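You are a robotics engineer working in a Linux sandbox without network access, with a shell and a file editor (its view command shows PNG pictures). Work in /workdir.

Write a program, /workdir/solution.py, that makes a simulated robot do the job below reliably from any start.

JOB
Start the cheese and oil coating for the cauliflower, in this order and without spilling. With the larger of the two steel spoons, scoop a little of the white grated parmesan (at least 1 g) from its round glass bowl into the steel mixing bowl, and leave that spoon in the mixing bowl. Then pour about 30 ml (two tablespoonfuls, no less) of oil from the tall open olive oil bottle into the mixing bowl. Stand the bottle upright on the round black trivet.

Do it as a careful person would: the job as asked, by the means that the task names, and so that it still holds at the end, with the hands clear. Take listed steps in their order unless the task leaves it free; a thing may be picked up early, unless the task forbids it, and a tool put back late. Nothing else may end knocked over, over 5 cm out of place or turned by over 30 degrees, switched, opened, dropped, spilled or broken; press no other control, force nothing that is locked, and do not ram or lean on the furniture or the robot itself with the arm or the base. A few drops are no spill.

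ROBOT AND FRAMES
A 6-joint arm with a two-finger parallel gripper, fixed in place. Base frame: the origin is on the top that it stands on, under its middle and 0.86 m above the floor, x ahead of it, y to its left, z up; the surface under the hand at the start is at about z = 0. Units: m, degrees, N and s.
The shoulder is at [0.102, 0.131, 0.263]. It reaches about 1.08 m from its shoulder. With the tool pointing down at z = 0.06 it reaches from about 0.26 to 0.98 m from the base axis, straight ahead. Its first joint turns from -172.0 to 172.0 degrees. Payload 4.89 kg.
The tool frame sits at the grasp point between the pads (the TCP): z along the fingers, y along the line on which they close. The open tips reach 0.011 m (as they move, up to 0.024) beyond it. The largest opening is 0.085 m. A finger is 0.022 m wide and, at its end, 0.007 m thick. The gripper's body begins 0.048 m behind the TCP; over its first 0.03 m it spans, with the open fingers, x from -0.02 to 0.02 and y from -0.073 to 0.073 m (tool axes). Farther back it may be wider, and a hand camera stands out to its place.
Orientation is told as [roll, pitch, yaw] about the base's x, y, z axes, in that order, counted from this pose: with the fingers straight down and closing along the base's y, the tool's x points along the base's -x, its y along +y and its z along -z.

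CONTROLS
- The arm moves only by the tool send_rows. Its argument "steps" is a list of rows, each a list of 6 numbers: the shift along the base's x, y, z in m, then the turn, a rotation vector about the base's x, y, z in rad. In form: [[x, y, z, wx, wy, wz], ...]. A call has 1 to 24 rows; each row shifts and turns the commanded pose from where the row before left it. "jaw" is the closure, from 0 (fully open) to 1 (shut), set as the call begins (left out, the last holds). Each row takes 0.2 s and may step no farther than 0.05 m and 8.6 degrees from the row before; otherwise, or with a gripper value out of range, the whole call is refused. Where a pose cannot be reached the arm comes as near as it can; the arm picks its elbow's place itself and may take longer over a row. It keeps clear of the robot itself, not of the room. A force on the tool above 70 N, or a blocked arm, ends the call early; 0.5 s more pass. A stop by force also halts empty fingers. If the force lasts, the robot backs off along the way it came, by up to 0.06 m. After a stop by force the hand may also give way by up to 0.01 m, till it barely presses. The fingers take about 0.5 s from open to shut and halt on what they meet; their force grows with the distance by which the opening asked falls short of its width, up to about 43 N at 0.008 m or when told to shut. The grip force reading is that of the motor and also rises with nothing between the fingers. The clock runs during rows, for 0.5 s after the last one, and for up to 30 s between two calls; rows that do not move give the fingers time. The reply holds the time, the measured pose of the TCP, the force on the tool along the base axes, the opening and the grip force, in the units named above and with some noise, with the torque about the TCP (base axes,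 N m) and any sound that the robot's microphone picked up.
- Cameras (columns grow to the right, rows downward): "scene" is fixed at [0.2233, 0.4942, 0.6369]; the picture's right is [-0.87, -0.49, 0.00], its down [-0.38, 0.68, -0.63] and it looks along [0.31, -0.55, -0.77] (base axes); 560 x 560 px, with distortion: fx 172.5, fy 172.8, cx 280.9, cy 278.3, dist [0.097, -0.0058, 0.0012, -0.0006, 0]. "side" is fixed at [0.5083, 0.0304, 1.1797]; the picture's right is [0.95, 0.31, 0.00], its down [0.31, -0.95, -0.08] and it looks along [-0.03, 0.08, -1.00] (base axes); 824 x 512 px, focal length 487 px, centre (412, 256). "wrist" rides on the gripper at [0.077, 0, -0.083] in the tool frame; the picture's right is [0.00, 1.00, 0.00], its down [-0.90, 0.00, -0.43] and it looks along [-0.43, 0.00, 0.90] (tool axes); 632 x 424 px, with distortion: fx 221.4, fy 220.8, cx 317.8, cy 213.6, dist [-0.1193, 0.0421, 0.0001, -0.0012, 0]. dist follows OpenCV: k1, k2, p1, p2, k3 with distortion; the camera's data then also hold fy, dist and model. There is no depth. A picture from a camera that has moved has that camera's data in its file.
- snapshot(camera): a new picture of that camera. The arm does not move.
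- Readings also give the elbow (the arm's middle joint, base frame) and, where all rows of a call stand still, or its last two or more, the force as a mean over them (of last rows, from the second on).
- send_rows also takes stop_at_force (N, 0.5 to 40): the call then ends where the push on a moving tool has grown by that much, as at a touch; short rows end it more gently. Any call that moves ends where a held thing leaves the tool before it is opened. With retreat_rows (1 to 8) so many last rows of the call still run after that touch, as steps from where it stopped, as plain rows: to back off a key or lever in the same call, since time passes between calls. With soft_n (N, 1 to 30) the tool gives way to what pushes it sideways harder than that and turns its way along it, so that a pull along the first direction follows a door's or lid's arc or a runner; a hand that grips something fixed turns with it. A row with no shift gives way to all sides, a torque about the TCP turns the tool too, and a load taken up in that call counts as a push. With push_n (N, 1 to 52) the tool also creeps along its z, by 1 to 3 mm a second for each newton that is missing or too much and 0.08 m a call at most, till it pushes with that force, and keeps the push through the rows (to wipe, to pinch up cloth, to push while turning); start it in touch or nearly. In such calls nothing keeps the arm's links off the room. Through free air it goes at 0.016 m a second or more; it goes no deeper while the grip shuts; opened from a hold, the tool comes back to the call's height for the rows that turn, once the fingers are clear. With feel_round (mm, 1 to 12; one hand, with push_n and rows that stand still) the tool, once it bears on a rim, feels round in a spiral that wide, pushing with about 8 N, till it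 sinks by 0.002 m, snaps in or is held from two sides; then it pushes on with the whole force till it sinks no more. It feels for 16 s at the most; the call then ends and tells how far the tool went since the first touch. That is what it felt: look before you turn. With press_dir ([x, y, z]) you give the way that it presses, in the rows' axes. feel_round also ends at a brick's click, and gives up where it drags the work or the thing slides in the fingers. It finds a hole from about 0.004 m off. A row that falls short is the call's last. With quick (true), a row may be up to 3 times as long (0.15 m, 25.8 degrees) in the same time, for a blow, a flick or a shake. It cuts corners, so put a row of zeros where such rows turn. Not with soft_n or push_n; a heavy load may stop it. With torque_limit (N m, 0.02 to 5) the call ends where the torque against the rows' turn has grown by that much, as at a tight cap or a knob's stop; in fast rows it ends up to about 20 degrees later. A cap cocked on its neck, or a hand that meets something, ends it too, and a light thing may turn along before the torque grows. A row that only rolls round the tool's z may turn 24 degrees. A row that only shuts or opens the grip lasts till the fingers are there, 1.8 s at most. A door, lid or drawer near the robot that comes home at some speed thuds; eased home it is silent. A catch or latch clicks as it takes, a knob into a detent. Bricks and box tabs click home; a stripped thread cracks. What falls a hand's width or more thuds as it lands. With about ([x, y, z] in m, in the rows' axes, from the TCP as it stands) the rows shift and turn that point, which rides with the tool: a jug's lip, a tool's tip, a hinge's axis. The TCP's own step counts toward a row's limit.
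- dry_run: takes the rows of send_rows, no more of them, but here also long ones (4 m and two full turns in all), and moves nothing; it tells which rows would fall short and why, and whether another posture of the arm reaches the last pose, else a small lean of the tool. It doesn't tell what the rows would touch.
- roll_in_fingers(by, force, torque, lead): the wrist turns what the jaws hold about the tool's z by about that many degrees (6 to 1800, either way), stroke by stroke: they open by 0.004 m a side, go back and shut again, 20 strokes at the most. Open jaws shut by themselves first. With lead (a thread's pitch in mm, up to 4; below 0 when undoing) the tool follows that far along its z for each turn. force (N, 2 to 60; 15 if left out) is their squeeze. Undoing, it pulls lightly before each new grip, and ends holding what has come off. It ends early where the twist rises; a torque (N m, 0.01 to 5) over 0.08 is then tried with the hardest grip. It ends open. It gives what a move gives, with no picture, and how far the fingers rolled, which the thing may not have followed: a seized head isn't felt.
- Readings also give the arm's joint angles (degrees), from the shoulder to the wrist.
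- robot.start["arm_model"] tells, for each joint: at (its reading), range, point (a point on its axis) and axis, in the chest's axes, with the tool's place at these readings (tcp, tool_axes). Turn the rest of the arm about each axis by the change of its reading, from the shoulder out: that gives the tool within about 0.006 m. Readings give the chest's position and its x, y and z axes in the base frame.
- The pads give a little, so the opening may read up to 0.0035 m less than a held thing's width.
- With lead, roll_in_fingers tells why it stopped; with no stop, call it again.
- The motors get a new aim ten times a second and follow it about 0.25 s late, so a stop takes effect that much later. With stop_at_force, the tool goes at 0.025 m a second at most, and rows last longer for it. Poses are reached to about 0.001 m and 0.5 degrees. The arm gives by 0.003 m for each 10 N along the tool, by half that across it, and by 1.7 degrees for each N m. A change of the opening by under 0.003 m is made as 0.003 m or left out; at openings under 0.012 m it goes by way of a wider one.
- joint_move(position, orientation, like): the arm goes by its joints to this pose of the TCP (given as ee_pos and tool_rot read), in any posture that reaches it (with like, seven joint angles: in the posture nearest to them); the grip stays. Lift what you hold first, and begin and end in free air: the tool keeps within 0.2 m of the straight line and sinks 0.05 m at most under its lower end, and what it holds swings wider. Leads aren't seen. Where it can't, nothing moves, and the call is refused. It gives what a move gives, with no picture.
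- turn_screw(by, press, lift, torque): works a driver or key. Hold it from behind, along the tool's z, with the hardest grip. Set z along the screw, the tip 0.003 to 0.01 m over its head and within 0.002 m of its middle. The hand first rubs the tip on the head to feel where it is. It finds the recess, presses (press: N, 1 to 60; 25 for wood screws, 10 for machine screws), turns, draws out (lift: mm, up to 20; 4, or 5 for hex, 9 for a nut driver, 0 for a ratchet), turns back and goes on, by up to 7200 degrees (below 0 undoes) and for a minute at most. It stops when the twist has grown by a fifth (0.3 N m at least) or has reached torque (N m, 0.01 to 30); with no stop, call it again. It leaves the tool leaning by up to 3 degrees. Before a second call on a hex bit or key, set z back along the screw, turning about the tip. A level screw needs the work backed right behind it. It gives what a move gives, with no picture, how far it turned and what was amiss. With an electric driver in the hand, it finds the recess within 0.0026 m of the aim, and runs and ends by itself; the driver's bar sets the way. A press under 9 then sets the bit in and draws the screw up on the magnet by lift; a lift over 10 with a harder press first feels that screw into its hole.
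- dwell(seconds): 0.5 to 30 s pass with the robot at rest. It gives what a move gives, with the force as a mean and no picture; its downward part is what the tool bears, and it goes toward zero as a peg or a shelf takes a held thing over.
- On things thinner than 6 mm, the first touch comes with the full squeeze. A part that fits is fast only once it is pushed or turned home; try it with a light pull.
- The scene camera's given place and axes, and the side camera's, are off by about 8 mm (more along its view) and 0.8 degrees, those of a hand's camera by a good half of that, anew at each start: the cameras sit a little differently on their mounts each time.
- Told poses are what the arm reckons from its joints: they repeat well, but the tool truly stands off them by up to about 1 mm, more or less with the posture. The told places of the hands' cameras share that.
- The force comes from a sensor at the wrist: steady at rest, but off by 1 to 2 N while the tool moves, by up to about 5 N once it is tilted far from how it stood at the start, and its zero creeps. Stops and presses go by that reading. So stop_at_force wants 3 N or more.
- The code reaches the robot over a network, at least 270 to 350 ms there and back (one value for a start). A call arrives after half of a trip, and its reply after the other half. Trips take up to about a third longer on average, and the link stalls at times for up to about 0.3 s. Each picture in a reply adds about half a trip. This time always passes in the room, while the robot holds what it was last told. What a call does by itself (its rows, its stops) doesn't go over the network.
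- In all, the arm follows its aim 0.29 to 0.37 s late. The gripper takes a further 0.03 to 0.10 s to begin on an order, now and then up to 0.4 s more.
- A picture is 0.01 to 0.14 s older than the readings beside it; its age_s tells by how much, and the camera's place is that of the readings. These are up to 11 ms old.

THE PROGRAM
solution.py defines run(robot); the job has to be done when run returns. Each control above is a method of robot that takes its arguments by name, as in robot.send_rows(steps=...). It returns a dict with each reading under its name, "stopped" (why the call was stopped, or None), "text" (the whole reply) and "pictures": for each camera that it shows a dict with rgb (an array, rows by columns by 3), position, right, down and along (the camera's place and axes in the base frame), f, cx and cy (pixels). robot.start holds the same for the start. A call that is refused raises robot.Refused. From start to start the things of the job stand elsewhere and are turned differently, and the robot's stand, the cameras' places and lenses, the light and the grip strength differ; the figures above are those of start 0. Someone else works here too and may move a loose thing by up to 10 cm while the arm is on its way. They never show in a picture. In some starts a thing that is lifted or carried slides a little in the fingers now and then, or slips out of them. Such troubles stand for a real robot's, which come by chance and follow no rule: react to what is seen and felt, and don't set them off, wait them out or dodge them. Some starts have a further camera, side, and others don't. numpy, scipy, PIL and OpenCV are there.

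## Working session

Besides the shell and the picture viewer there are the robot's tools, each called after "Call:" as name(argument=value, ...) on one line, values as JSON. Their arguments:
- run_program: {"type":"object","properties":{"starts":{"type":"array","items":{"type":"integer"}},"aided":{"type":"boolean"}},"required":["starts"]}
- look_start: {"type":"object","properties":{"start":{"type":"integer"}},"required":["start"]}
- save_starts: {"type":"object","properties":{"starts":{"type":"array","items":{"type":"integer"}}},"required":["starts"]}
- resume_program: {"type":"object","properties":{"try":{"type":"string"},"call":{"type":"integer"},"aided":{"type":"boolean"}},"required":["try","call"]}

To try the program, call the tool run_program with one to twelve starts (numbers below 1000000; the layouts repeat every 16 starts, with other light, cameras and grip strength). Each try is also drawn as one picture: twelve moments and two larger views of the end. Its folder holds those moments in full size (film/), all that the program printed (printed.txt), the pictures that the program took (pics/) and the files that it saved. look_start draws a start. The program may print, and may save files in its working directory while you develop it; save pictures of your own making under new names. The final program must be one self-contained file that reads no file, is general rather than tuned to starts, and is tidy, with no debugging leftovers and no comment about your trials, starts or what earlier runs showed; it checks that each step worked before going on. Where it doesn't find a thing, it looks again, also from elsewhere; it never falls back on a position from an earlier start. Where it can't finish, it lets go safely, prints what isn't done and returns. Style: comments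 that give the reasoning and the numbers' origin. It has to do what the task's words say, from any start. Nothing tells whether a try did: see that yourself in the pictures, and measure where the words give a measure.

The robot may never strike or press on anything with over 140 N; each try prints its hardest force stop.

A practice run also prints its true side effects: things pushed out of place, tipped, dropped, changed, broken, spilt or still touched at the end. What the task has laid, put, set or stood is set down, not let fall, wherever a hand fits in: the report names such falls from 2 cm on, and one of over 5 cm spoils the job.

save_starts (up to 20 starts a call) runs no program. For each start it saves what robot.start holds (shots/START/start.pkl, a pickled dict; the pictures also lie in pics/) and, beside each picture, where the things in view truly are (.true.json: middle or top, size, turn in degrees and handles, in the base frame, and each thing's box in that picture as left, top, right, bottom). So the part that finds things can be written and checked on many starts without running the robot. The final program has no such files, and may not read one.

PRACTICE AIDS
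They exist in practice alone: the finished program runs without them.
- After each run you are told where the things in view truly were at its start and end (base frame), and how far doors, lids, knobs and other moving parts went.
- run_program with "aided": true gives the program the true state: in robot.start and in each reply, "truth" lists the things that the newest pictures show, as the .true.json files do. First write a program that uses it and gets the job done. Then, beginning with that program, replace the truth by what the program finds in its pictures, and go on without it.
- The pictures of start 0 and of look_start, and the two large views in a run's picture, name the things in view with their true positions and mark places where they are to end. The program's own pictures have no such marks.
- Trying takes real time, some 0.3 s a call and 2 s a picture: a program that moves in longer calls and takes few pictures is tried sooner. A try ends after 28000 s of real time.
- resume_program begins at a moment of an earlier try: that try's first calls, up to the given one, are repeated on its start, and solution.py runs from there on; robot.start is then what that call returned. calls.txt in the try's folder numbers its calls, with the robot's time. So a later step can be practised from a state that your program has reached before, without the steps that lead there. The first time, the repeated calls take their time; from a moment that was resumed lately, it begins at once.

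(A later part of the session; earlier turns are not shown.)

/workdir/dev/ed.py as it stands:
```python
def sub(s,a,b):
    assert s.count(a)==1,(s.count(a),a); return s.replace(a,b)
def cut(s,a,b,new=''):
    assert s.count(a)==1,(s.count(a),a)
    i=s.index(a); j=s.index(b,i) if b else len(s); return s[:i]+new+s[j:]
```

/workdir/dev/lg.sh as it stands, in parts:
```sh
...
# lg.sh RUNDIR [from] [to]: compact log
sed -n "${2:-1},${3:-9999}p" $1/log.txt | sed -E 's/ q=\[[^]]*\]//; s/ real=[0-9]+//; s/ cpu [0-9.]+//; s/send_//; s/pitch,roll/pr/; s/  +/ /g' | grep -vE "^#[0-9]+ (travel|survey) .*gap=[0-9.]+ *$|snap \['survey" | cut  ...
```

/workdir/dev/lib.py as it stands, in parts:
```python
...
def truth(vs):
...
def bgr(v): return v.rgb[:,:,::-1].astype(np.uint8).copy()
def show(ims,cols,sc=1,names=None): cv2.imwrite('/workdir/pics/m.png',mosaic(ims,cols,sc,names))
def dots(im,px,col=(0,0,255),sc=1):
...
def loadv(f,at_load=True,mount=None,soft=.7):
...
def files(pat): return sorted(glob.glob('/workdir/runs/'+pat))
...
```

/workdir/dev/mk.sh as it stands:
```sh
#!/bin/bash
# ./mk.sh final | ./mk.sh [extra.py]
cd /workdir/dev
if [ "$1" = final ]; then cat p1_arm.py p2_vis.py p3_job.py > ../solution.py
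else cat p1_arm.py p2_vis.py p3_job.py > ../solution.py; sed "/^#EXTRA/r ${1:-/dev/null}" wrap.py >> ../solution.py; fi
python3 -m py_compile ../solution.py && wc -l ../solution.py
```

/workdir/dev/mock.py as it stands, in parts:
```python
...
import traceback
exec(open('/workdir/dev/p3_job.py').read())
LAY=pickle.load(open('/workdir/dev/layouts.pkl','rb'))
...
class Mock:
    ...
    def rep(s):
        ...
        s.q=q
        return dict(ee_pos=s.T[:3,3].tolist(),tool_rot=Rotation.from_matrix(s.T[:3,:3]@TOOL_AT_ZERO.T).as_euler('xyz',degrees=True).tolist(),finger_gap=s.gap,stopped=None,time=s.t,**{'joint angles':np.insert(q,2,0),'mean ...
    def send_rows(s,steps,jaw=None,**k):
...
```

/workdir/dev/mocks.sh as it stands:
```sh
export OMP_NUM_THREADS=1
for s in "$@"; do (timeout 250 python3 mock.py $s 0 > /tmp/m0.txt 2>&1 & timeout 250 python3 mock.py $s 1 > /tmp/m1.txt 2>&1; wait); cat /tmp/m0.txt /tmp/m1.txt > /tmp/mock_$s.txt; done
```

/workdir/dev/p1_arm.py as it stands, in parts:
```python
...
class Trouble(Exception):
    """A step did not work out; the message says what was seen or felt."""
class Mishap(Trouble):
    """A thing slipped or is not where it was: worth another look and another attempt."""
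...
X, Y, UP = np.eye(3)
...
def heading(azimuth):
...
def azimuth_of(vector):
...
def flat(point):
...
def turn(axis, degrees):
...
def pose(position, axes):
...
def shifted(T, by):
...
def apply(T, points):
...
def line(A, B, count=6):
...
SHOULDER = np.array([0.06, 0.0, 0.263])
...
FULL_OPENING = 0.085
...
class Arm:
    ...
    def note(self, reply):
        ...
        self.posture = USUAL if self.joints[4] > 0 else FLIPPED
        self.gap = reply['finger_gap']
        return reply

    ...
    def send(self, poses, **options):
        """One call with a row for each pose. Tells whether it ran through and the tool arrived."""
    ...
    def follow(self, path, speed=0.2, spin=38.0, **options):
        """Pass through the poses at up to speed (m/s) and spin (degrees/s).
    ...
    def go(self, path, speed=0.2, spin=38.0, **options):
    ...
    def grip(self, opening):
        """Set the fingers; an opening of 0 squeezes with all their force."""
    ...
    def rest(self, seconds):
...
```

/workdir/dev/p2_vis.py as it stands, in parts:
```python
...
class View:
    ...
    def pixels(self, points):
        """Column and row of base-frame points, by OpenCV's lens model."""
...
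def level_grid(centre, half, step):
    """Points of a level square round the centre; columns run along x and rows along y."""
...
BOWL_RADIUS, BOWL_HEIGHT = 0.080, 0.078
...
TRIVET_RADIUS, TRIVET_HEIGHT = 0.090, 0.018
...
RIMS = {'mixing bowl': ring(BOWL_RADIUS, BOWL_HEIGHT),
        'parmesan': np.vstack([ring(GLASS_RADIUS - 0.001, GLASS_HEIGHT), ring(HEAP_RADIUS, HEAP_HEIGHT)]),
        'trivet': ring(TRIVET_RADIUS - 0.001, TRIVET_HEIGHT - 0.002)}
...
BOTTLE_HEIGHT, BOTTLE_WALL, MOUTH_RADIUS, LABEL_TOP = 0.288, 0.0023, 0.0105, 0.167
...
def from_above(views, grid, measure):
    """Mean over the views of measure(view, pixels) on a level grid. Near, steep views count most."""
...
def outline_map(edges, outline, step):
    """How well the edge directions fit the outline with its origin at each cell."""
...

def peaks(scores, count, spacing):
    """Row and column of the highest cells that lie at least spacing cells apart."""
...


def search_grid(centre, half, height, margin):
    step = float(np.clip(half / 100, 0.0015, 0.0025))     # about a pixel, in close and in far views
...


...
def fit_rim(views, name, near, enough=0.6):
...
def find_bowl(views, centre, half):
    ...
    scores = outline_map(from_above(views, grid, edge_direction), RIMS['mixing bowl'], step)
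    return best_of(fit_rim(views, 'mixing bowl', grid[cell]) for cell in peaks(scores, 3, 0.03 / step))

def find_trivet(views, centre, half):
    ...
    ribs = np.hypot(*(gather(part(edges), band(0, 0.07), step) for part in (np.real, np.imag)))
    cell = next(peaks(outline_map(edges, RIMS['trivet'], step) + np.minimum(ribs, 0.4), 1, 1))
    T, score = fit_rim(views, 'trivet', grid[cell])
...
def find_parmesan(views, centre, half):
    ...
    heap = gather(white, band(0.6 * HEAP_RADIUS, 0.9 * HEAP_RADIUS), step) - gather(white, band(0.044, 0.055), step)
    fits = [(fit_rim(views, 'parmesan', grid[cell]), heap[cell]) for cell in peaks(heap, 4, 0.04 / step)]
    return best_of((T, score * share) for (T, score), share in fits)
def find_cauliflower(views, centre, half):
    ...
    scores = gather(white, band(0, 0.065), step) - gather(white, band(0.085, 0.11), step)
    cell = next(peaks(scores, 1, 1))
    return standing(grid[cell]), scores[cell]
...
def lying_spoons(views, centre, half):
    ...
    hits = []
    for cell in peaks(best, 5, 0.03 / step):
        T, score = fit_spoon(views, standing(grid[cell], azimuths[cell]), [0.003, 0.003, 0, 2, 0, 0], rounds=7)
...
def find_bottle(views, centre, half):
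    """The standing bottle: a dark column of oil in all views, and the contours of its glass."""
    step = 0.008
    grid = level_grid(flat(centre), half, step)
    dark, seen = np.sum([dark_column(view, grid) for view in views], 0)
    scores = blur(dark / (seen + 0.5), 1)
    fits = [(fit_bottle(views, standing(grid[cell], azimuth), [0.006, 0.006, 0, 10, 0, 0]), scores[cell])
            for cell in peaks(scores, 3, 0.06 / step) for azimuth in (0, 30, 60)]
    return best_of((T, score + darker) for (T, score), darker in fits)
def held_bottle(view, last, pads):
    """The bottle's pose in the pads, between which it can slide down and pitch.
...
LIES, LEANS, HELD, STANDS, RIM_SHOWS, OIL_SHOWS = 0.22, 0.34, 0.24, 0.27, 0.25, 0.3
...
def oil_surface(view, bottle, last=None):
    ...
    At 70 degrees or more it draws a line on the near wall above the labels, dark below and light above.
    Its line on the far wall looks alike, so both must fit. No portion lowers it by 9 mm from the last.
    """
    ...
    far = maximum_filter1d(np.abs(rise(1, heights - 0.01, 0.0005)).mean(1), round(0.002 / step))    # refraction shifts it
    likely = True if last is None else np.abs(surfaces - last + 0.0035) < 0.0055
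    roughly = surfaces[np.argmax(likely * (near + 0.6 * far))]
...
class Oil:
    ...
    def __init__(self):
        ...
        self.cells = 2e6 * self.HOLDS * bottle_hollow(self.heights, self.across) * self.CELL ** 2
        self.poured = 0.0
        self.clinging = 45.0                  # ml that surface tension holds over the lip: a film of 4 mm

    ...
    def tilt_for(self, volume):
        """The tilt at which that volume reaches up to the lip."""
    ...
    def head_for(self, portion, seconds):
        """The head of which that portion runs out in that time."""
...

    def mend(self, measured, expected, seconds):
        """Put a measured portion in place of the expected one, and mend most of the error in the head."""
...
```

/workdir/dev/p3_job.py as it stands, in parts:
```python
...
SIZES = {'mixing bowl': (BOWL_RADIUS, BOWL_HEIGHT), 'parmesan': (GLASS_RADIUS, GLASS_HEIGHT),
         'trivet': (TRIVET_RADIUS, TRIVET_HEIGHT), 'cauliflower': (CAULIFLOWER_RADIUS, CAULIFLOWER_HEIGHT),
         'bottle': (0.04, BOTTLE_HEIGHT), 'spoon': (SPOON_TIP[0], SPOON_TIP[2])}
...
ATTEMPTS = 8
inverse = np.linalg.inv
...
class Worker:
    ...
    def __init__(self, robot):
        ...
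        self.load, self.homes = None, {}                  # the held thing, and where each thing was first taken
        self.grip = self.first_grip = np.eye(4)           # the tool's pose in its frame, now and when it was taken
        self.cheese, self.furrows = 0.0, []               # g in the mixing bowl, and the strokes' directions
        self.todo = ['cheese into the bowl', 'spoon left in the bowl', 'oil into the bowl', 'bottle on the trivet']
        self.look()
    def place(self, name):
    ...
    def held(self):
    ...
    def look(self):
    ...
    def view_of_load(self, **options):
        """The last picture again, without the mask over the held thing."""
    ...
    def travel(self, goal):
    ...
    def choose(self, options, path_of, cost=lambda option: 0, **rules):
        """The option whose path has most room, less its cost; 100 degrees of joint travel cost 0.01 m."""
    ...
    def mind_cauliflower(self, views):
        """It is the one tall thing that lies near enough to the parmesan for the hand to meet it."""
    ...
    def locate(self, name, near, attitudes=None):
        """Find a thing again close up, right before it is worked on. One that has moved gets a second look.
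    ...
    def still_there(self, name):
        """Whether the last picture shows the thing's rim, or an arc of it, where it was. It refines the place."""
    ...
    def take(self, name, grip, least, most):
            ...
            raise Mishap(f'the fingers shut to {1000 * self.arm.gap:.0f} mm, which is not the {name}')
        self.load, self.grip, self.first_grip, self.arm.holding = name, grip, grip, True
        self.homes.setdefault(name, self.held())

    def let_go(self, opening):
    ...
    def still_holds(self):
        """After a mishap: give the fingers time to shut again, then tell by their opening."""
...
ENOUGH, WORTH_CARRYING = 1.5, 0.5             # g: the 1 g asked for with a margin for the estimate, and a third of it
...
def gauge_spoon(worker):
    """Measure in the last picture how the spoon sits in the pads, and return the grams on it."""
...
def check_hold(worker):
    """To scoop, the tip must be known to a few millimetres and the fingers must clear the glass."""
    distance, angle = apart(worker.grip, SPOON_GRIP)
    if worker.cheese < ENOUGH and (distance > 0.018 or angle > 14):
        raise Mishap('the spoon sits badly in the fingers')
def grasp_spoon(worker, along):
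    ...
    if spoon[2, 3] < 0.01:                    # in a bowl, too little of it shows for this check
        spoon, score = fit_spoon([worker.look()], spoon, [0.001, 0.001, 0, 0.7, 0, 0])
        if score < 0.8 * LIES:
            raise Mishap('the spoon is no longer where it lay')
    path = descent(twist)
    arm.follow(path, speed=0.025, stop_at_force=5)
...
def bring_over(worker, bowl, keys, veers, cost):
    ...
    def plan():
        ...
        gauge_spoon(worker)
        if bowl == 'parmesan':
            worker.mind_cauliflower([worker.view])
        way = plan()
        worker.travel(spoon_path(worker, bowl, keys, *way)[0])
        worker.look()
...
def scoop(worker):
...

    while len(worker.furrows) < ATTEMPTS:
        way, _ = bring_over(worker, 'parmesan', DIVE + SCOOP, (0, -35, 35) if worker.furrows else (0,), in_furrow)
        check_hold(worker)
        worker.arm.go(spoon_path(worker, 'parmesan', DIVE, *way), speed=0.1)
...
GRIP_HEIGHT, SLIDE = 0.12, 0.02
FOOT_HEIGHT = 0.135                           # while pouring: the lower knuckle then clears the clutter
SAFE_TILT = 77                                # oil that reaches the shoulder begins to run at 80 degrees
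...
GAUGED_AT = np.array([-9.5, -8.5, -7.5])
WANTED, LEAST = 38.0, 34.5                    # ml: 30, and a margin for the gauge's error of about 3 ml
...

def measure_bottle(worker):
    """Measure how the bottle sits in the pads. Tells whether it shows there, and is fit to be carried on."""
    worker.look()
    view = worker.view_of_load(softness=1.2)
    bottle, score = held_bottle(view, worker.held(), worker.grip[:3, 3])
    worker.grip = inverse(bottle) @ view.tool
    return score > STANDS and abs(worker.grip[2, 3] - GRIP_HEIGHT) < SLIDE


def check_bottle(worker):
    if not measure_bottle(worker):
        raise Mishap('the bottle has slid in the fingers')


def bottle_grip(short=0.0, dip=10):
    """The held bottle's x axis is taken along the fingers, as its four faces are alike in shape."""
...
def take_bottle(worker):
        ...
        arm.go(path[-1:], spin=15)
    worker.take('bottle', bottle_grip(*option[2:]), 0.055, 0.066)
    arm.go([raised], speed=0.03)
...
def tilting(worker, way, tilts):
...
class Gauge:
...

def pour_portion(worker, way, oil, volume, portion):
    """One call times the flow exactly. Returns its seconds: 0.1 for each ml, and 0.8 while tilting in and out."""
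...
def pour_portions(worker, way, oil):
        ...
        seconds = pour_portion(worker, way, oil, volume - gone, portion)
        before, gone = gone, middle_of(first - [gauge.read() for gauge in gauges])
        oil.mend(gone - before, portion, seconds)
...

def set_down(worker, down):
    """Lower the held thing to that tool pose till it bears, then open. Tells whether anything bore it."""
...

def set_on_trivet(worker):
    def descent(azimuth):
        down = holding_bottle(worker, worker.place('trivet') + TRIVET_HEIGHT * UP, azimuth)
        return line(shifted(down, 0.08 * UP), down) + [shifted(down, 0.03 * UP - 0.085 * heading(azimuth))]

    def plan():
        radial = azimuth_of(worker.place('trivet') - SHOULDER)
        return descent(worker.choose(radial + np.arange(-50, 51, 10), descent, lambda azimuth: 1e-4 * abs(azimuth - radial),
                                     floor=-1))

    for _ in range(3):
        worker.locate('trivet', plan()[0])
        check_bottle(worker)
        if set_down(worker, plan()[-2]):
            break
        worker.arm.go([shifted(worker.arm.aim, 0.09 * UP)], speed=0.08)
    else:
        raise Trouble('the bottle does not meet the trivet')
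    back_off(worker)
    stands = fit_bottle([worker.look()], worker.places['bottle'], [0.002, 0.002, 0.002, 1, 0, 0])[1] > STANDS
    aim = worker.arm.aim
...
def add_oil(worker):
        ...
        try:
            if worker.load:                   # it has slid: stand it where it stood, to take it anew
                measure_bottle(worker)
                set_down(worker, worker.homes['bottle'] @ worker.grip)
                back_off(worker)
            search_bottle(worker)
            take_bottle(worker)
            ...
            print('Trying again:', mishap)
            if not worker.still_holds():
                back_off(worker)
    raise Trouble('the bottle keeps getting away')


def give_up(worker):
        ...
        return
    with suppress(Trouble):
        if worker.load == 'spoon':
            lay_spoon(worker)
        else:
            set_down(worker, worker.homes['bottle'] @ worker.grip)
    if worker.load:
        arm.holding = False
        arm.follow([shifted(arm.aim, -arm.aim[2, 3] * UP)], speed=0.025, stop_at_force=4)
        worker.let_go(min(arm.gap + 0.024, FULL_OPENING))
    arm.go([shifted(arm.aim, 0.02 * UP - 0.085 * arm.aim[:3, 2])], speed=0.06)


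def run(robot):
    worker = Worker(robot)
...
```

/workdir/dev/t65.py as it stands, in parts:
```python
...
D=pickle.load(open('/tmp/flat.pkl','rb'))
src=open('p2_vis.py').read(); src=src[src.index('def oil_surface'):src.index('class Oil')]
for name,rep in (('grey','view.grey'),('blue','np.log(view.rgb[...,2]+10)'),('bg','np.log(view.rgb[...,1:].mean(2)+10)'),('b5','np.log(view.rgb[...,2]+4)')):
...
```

View /workdir/pics/m.png

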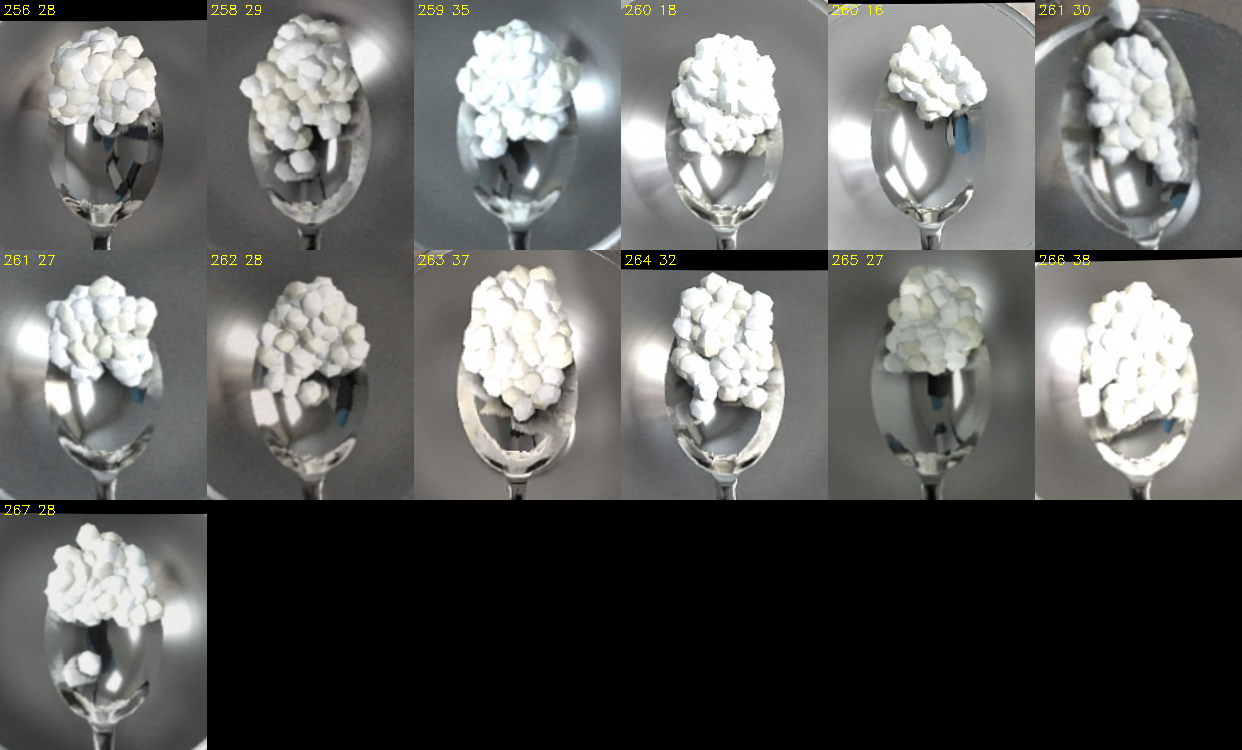

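```bash
cd /workdir/dev; cp p3_job.py p3_job_v4.py; cat > /tmp/e5.py <<'EOF'
from ed import *
s=open('p2_vis.py').read()
s=cut(s,"def peaks(scores, count, spacing):","def search_grid(",'''def peaks(grid, scores, count=1, spacing=0.0):
    """Row and column of the highest cells that lie that far apart, but none on the robot's own foot."""
    scores = np.where(np.hypot(grid[..., 0], grid[..., 1]) > 0.2, scores, -np.inf)
    for _ in range(count):
        cell = np.unravel_index(np.argmax(scores), scores.shape)
        yield cell
        scores[np.linalg.norm(grid - grid[cell], axis=2) <= spacing] = -np.inf


''')
s=sub(s,"peaks(scores, 3, 0.03 / step)","peaks(grid, scores, 3, 0.03)")
s=sub(s,"next(peaks(outline_map(edges, RIMS['trivet'], step) + np.minimum(ribs, 0.4), 1, 1))","next(peaks(grid, outline_map(edges, RIMS['trivet'], step) + np.minimum(ribs, 0.4)))")
s=sub(s,"peaks(heap, 4, 0.04 / step)","peaks(grid, heap, 4, 0.04)")
s=sub(s,"next(peaks(scores, 1, 1))","next(peaks(grid, scores))")
s=sub(s,"peaks(best, 5, 0.03 / step)","peaks(grid, best, 5, 0.03)")
s=sub(s,"peaks(scores, 3, 0.06 / step)","peaks(grid, scores, 3, 0.06)")
s=sub(s,"""    step = 0.008
    grid = level_grid(flat(centre), half, step)
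""","""    grid = level_grid(flat(centre), half, 0.008)
""")
open('p2_vis.py','w').write(s)

s=open('p1_arm.py').read()
s=sub(s,"""        self.gap = reply['finger_gap']
""","""        self.gap, self.borne = reply['finger_gap'], -reply.get('mean force', reply['force'])[2]
""")
open('p1_arm.py','w').write(s)

s=open('p3_job.py').read()
s=sub(s,"""        self.grip = self.first_grip = np.eye(4)           # the tool's pose in its frame, now and when it was taken
""","""        self.grip = self.first_grip = np.eye(4)           # the tool's pose in its frame, now and when it was taken
        self.unladen = 0.0                                # the force sensor's reading before it was lifted
""")
s=sub(s,"""        self.load, self.grip, self.first_grip, self.arm.holding = name, grip, grip, True
""","""        self.load, self.grip, self.first_grip, self.arm.holding = name, grip, grip, True
        self.unladen = self.arm.borne
""")
s=sub(s,"""    worker.look()
    gauge_spoon(worker)
    check_hold(worker)
""","""    worker.look()
    gauge_spoon(worker)
""")
s=sub(s,"""    if worker.cheese < ENOUGH and (distance > 0.018 or angle > 14):""","""    if distance > 0.018 or angle > 14:""")
s=sub(s,"""        if bowl == 'parmesan':
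            worker.mind_cauliflower([worker.view])
""","""        if bowl == 'parmesan':
            check_hold(worker)
            worker.mind_cauliflower([worker.view])
""")
s=sub(s,"""    while len(worker.furrows) < ATTEMPTS:
        way, _""","""    while len(worker.furrows) < ATTEMPTS:
        check_hold(worker)
        way, _""")
s=cut(s,"def measure_bottle(worker):","def bottle_grip(",'''def measure_bottle(worker):
    """Measure how the bottle sits in the pads. Tells whether they are seen and felt to hold its body."""
    worker.look()
    view = worker.view_of_load(softness=1.2)
    bottle, score = held_bottle(view, worker.held(), worker.grip[:3, 3])
    worker.grip = inverse(bottle) @ view.tool
    return score > STANDS and worker.arm.gap > BODY_GAP[0]


def check_bottle(worker):
    if not measure_bottle(worker) or abs(worker.grip[2, 3] - GRIP_HEIGHT) > SLIDE:
        raise Mishap('the bottle has slid in the fingers')


''')
s=sub(s,"bottle_grip(*option[2:]), 0.055, 0.066)","bottle_grip(*option[2:]), *BODY_GAP)")
s=sub(s,"""FOOT_HEIGHT = 0.135 ""","""BODY_GAP = 0.055, 0.066                       # the opening round its 60 mm, with the give of the pads
FOOT_HEIGHT = 0.135 """)
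s=cut(s,"def pour_portion(worker","def pour_portion(worker",'''def fall_since(first, gauges):
    """The ml that have gone since the first readings. The oil sways for some seconds, and the gauges then differ."""
    gauges[0].worker.arm.rest(3.0)
    for _ in range(3):
        falls = first - [gauge.read() for gauge in gauges]
        if np.ptp(np.nan_to_num(falls[~np.isnan(first)], nan=-99)) < 7:
            break
    return middle_of(falls)


''')
s=sub(s,"middle_of(first - [gauge.read() for gauge in gauges])","fall_since(first, gauges)")
s=cut(s,"def set_down(worker, down):","def set_on_trivet(",'''def set_down(worker, bottle, doubt=0.0):
    """Lower the bottle to that pose till it bears, then open and draw back. Tells whether anything bore it.

    It may slide at any time, and may hang lower than reckoned by the doubt, so the hand feels its way.
    """
    arm, down = worker.arm, bottle @ worker.grip
    worker.travel(shifted(down, (0.08 + doubt) * UP))
    if arm.follow([shifted(down, -0.008 * UP)], speed=0.012, stop_at_force=5):
        arm.go([shifted(down, 0.08 * UP)], speed=0.08)
        return False
    worker.let_go(FULL_OPENING)
    worker.places['bottle'] = bottle
    back_off(worker)
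    return True


def put_back(worker):
    """Stand the bottle where it first stood. If its 7 N no longer hang, it has slid down and stays there."""
    arm = worker.arm
    if arm.borne < worker.unladen + 3.5:
        worker.let_go(FULL_OPENING)
        return back_off(worker)
    doubt = 0 if measure_bottle(worker) else BOTTLE_HEIGHT - worker.grip[2, 3]
    arm.go([shifted(arm.aim, doubt * UP)], speed=0.08)
    if not set_down(worker, worker.homes['bottle'], doubt):
        raise Mishap('the bottle does not meet the table')


def back_off(worker):
    """Draw the open fingers away from the bottle."""
    arm = worker.arm
    arm.go([shifted(arm.aim, 0.03 * UP - 0.085 * flat(arm.aim[:3, 2]))], speed=0.06)


''')
s=sub(s,"""        if set_down(worker, plan()[-2]):
            break
        worker.arm.go([shifted(worker.arm.aim, 0.09 * UP)], speed=0.08)
    else:
        raise Trouble('the bottle does not meet the trivet')
    back_off(worker)
""","""        if set_down(worker, plan()[-2] @ inverse(worker.grip)):
            break
    else:
        raise Trouble('the bottle does not meet the trivet')
""")
s=sub(s,"""            if worker.load:                   # it has slid: stand it where it stood, to take it anew
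                measure_bottle(worker)
                set_down(worker, worker.homes['bottle'] @ worker.grip)
                back_off(worker)
""","""            if worker.load:                   # it has slid, and is to be taken anew
                put_back(worker)
""")
s=sub(s,"""            if not worker.still_holds():
                back_off(worker)
""","""            if not worker.still_holds():
                arm.grip(FULL_OPENING)
                back_off(worker)
""")
s=cut(s,"    with suppress(Trouble):\n        if worker.load == 'spoon':","def run(robot):",'''    with suppress(Trouble):
        (lay_spoon if worker.load == 'spoon' else put_back)(worker)
    if worker.load:
        arm.holding = False
        arm.follow([shifted(arm.aim, -arm.aim[2, 3] * UP)], speed=0.012, stop_at_force=4)
        worker.let_go(min(arm.gap + 0.024, FULL_OPENING))
    arm.go([shifted(arm.aim, 0.02 * UP - 0.06 * arm.aim[:3, 2])], speed=0.06)


''')
open('p3_job.py','w').write(s)
EOF
PYTHONPATH=. python3 /tmp/e5.py && sed -n '/^def fall_since/,/^def pour(/p' p3_job.py
```

```text
def fall_since(first, gauges):
    """The ml that have gone since the first readings. The oil sways for some seconds, and the gauges then differ."""
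    gauges[0].worker.arm.rest(3.0)
    for _ in range(3):
        falls = first - [gauge.read() for gauge in gauges]
        if np.ptp(np.nan_to_num(falls[~np.isnan(first)], nan=-99)) < 7:
            break
    return middle_of(falls)


def pour_portion(worker, way, oil, volume, portion):
    """One call times the flow exactly. Returns its seconds: 0.1 for each ml, and 0.8 while tilting in and out."""
    still = round(portion / 2)
    seconds = 0.2 * still + 0.8
    top = oil.tilt_for(volume - oil.clinging - oil.head_for(portion, seconds))
    short = [7.5, 5, 2.5, 0.8, 0] + [0] * still + [0.8, 2.5, 5, 8.5, 12, 14]
    oil.poured += portion                     # this stands if the gauging comes to nothing
    if not worker.arm.send(tilting(worker, way, top - np.array(short))):
        raise Trouble('the arm did not follow the pour')
    return seconds


def pour_portions(worker, way, oil):
    """Pour in shrinking portions, for each may come out a third off, and gauge after each at three tilts."""
    worker.arm.go(tilting(worker, way, np.linspace(0, SAFE_TILT, 10)), speed=0.15, spin=25)
    check_bottle(worker)
    onset = oil.tilt_for(middle_of([Gauge(worker, oil, worker.arm.aim).read()]) - oil.clinging)
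    gauges = [Gauge(worker, oil, stand) for stand in tilting(worker, way, onset + GAUGED_AT)]
    first = np.array([gauge.read() for gauge in gauges])
    volume, gone = middle_of(first), 0.0
    for _ in range(ATTEMPTS):
        if oil.poured >= LEAST or not worker.still_there('mixing bowl'):
            return
        if abs(worker.grip[2, 3] - GRIP_HEIGHT) > SLIDE:
            raise Mishap('the bottle has slid in the fingers')
        portion = np.clip(0.75 * (WANTED - oil.poured), 4, 20)
        seconds = pour_portion(worker, way, oil, volume - gone, portion)
        before, gone = gone, fall_since(first, gauges)
        oil.mend(gone - before, portion, seconds)


def pour(worker, oil):
```

```bash
cd /workdir/dev; for d in ../runs/0{15,17,18,19,20}_start*; do awk -v n=${d##*runs/} '/MOVED/{print n, $0, "|| prev:", substr(p,1,70)} /^#.* t=/{p=$0}' $d/log.txt; done | sed -E 's/ real=[0-9]+//; s/ +/ /g' | grep -v "parmesan bowl \[0.1[89]" | cut -c1-190; grep -l "no longer" ../runs/0*_start*/log.txt; grep -c "shut to 0" ../runs/0{15,17,18,20}_start*/log.txt | grep -v ":0"
```

```text
017_start230 !!MOVED small mixing bowl [0.383, -0.104, 0.039] [0.381, -0.106, 0.041] || prev: #94 pick_spoon send_6 t=157.5 p=[0.3483, -0.1436, 0.0999] q=[
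020_start267 !!MOVED small mixing bowl [0.51, -0.398, 0.039] [0.497, -0.448, 0.039] || prev: #31 travel send_6 t=64.9 p=[0.6042, -0.4234, 0.1602] q=[-44, 
../runs/017_start227/log.txt:2
../runs/017_start228/log.txt:1
../runs/018_start236/log.txt:1
../runs/018_start239/log.txt:1
../runs/020_start258/log.txt:1
../runs/020_start260/log.txt:1
```

```bash
cd /workdir/dev; cat > t68.py <<'EOF'
from lib import *
f=files('020_start256/v*check_bottle-set_on*')[0]; v=loadv(f,at_load=False); G=v.state['grip']; B=v.held
for dz in (0,.02,.04,.08,.12):
    R=apply(B,RIMS['trivet'].mean(1)-(TRIVET_HEIGHT+dz)*UP); px=v.pixels(R[None]); fr=read(v.free,px)[0]; print(dz,'%.2f'%fr.mean())
im=bgr(v); im[v.free<.5]//=2
for dz,c in ((0,(0,0,255)),(.08,(0,255,0))): dots(im,v.pixels(apply(B,RIMS['trivet'].mean(1)-(TRIVET_HEIGHT+dz)*UP)[None]),c)
w=loadv(files('020_start256/v*set_on_trivet-add*')[0])
show([im,bgr(w)],2)
EOF
python3 t68.py
```

```text
0 0.00
0.02 0.00
0.04 0.00
0.08 0.02
0.12 0.02
```

View /workdir/pics/m.png

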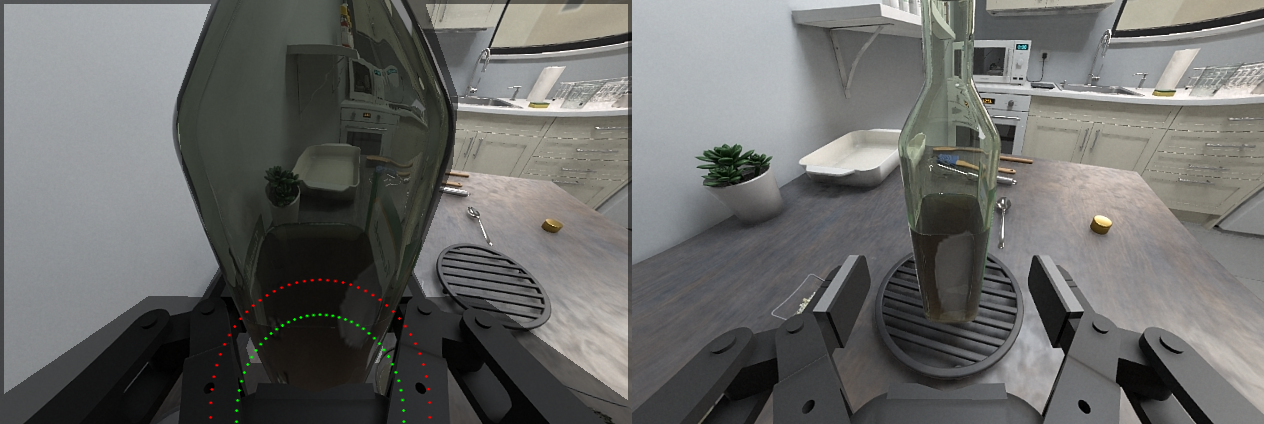

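```bash
cd /workdir/dev; for d in ../runs/020_start*; do grep -A1 -E "VOLUME|PORTION" $d/log.txt | grep fit_rim | awk '{printf "%s ",$2}'; echo -n "| "; done; echo; cat > /tmp/e6.py <<'EOF'
from ed import *
s=open('p2_vis.py').read()
s=sub(s,"""        self.poured = 0.0
""","""        self.poured, self.before = 0.0, None  # ml gauged as gone, and ml in the bottle before a portion yet to be gauged
""")
s=cut(s,"    def mend(self, measured, expected, seconds):",None,'''    def book(self, volume):
        """Count the last portion by the volume that is left, and return its ml."""
        portion, self.before = (self.before or volume) - volume, None
        self.poured += portion
        return portion

    def mend(self, measured, expected, seconds):
        """Mend most of the error in the head that a portion has shown."""
        lacking = self.head_for(expected, seconds) - self.head_for(max(measured, 0), seconds)
        self.clinging = np.clip(self.clinging + 0.6 * lacking, 0, 120)
''')
open('p2_vis.py','w').write(s)
s=open('p3_job.py').read()
s=cut(s,"def fall_since(first, gauges):","def pour(worker, oil):",'''def steady(gauges, earlier=0.0):
    """Readings that agree within 7 ml, or have fallen alike from earlier ones. They differ while the oil sways."""
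    for _ in range(3):
        readings = np.array([gauge.read() for gauge in gauges])
        if np.ptp(readings - earlier) < 7:
            break
    return readings


def pour_portion(worker, way, oil, volume, portion):
    """One call times the flow exactly. Returns its seconds: 0.1 for each ml, and 0.8 while tilting in and out."""
    still = round(portion / 2)
    seconds = 0.2 * still + 0.8
    top = oil.tilt_for(volume - oil.clinging - oil.head_for(portion, seconds))
    short = [7.5, 5, 2.5, 0.8, 0] + [0] * still + [0.8, 2.5, 5, 8.5, 12, 14]
    oil.before = volume
    if not worker.arm.send(tilting(worker, way, top - np.array(short))):
        raise Trouble('the arm did not follow the pour')
    worker.arm.rest(3.0)                      # for the oil to calm down
    return seconds


def pour_portions(worker, way, oil):
    """Pour in shrinking portions, for each may come out a third off, and gauge after each at three tilts."""
    worker.arm.go(tilting(worker, way, np.linspace(0, SAFE_TILT, 10)), speed=0.15, spin=25)
    check_bottle(worker)
    onset = oil.tilt_for(middle_of([Gauge(worker, oil, worker.arm.aim).read()]) - oil.clinging)
    gauges = [Gauge(worker, oil, stand) for stand in tilting(worker, way, onset + GAUGED_AT)]
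    first = steady(gauges)
    volume = middle_of(first)
    oil.book(volume)                          # a mishap may have kept the last portion from being gauged
    for _ in range(ATTEMPTS):
        if oil.poured >= LEAST or not worker.still_there('mixing bowl'):
            return
        if abs(worker.grip[2, 3] - GRIP_HEIGHT) > SLIDE:
            raise Mishap('the bottle has slid in the fingers')
        portion = np.clip(0.75 * (WANTED - oil.poured), 4, 20)
        seconds = pour_portion(worker, way, oil, volume, portion)
        volume = middle_of(first) + middle_of(steady(gauges, first) - first)
        oil.mend(oil.book(volume), portion, seconds)


''')
s=sub(s,"""    if arm.borne < worker.unladen + 3.5:
""","""    if arm.borne < worker.unladen + 3.5 and not arm.follow([shifted(arm.aim, -0.01 * UP)], speed=0.012, stop_at_force=5):
""")
s=sub(s,"If its 7 N no longer hang, it has slid down and stays there.","If its 7 N are off the hand and its foot bears, it stays there.")
s=cut(s,"def set_on_trivet(worker):","    stands = fit_bottle",'''def set_on_trivet(worker):
    def on_trivet(azimuth):
        return pose(worker.place('trivet') + TRIVET_HEIGHT * UP, turn(UP, azimuth))

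    def descent(azimuth):
        down = on_trivet(azimuth) @ worker.grip
        return line(shifted(down, 0.08 * UP), down) + [shifted(down, 0.03 * UP - 0.085 * heading(azimuth))]

    def plan():
        radial = azimuth_of(worker.place('trivet') - SHOULDER)
        return worker.choose(radial + np.arange(-50, 51, 10), descent, lambda azimuth: 1e-4 * abs(azimuth - radial), floor=-1)

    for _ in range(3):
        worker.locate('trivet', descent(plan())[0])
        check_bottle(worker)
        if set_down(worker, on_trivet(plan())):
            break
    else:
        raise Trouble('the bottle does not meet the trivet')
''')
open('p3_job.py','w').write(s)
s=open('mock.py').read()
s=sub(s,"'mean force':[0,0,0]","'mean force':[0,0,0],'force':[0,0,0]")
open('mock.py','w').write(s)
EOF
PYTHONPATH=. python3 /tmp/e6.py; bash mocks.sh 0; cut -c1-100 /tmp/mock_0.txt | head -5; grep -c . /tmp/mock_0.txt; grep -i "stopped\|error" /tmp/mock_0.txt
cat > t69.py <<'EOF'
from lib import *
W=(np.array([.62,0,0]),.85)
for d in files('020_start*')+files('019_start*')[:4]+files('018_start*')[:6]:
    fs=sorted(glob.glob(d+'/v*survey*')); nx=sorted(glob.glob(d+'/v*search*'))[0]; m=loadv(nx).state['mount']; vs=[loadv(f,mount=m) for f in fs]; t=truth(vs)
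    grid,step=search_grid(*W,BOWL_HEIGHT,BOWL_RADIUS); sc=outline_map(from_above(vs,grid,edge_direction),RIMS['mixing bowl'],step)
    o=[]
    for c in peaks(grid,sc,3,.03):
        T,s=fit_rim(vs,'mixing bowl',grid[c]); o.append('%.2f/%.2f(%d)'%(sc[c],s,1e3*np.linalg.norm(T[:2,3]-t['small mixing bowl']['centre'][:2])))
    print(d[-3:],*o,flush=True)
EOF
timeout 400 python3 t69.py
```

```text
0.67 0.58 0.75 | | | 0.59 0.58 | 0.76 0.76 | 0.67 0.68 0.66 | 0.73 0.69 0.71 | 0.71 0.77 | 0.66 0.65 0.67 | 0.55 0.62 0.61 | 0.68 0.74 0.75 | 0.67 0.65 0.68 | 
100 t=298 n=81 cpu=8 bring120,0:24 bring110,-35:23 T(look_at)-9000
102 t=297 n=80 cpu=8 bring120,0:24 bring110,-35:23 T(look_at)-9000
104 t=294 n=81 cpu=8 
106 t=287 n=79 cpu=7 bring80,0:21 bring70,-35:21 T(look_at)-9000
108 t=307 n=82 cpu=8 bring280,0:14 T(look_at)-9000
16
256 0.86/0.57(1) 0.53/0.33(561) 0.40/0.20(332)
257 0.82/0.52(3) 0.44/0.21(304) 0.39/0.17(501)
258 0.80/0.56(3) 0.34/0.18(460) 0.30/0.36(723)
259 0.79/0.58(5) 0.45/0.26(493) 0.36/0.24(292)
260 0.85/0.58(0) 0.52/0.30(559) 0.37/0.23(402)
261 0.82/0.54(1) 0.51/0.29(507) 0.37/0.17(478)
262 0.83/0.56(0) 0.52/0.28(554) 0.38/0.22(381)
263 0.78/0.56(2) 0.43/0.27(361) 0.35/0.24(381)
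264 0.76/0.57(2) 0.40/0.16(332) 0.40/0.22(513)
265 0.80/0.52(4) 0.46/0.31(330) 0.34/0.18(463)
266 0.79/0.52(1) 0.43/0.20(491) 0.38/0.20(358)
267 0.77/0.54(2) 0.40/0.26(311) 0.34/0.18(311)
244 0.81/0.53(3) 0.54/0.30(559) 0.38/0.18(404)
245 0.82/0.54(2) 0.51/0.28(506) 0.36/0.22(328)
246 0.85/0.57(1) 0.51/0.28(555) 0.39/0.17(527)
247 0.77/0.54(4) 0.40/0.26(377) 0.36/0.22(398)
232 0.81/0.56(4) 0.44/0.24(515) 0.40/0.25(290)
233 0.79/0.52(3) 0.44/0.31(328) 0.33/0.15(472)
234 0.81/0.51(1) 0.47/0.24(358) 0.42/0.21(492)
235 0.80/0.53(4) 0.44/0.30(316) 0.35/0.22(435)
236 0.84/0.55(1) 0.53/0.30(560) 0.41/0.19(534)
237 0.85/0.53(3) 0.39/0.16(518) 0.36/0.21(296)
```

```bash
cd /workdir/dev; python3 - <<'EOF'
from ed import *
s=open('p2_vis.py').read()
s=sub(s,"np.abs(surfaces - last + 0.0035) < 0.0055","np.abs(surfaces - last + 0.0025) < 0.0075")
s=sub(s,"No portion lowers it by 9 mm from the last.","It is sought from 10 mm under to 5 mm over the last.")
open('p2_vis.py','w').write(s)
EOF
cat > x5.py <<'EOF'
add_cheese = lambda w: None
_pour = pour
def pour(w, oil):
    SIZES['real'] = SIZES['mixing bowl']; w.places['real'] = w.places['mixing bowl']; w.places['mixing bowl'] = w.places['trivet']
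    w.still_there = lambda n: True
    global come_to_pour
    def come_to_pour(w):
        way = plan_pour(w); w.travel(tilting(w, way, [0])[0]); return way
    try: _pour(w, oil)
    finally:
        w.places['mixing bowl'] = w.places.pop('real'); print('measured', round(oil.poured, 1))
    raise Trouble('done')
EOF
./mk.sh x5.py
```

```text
1854 ../solution.py
```

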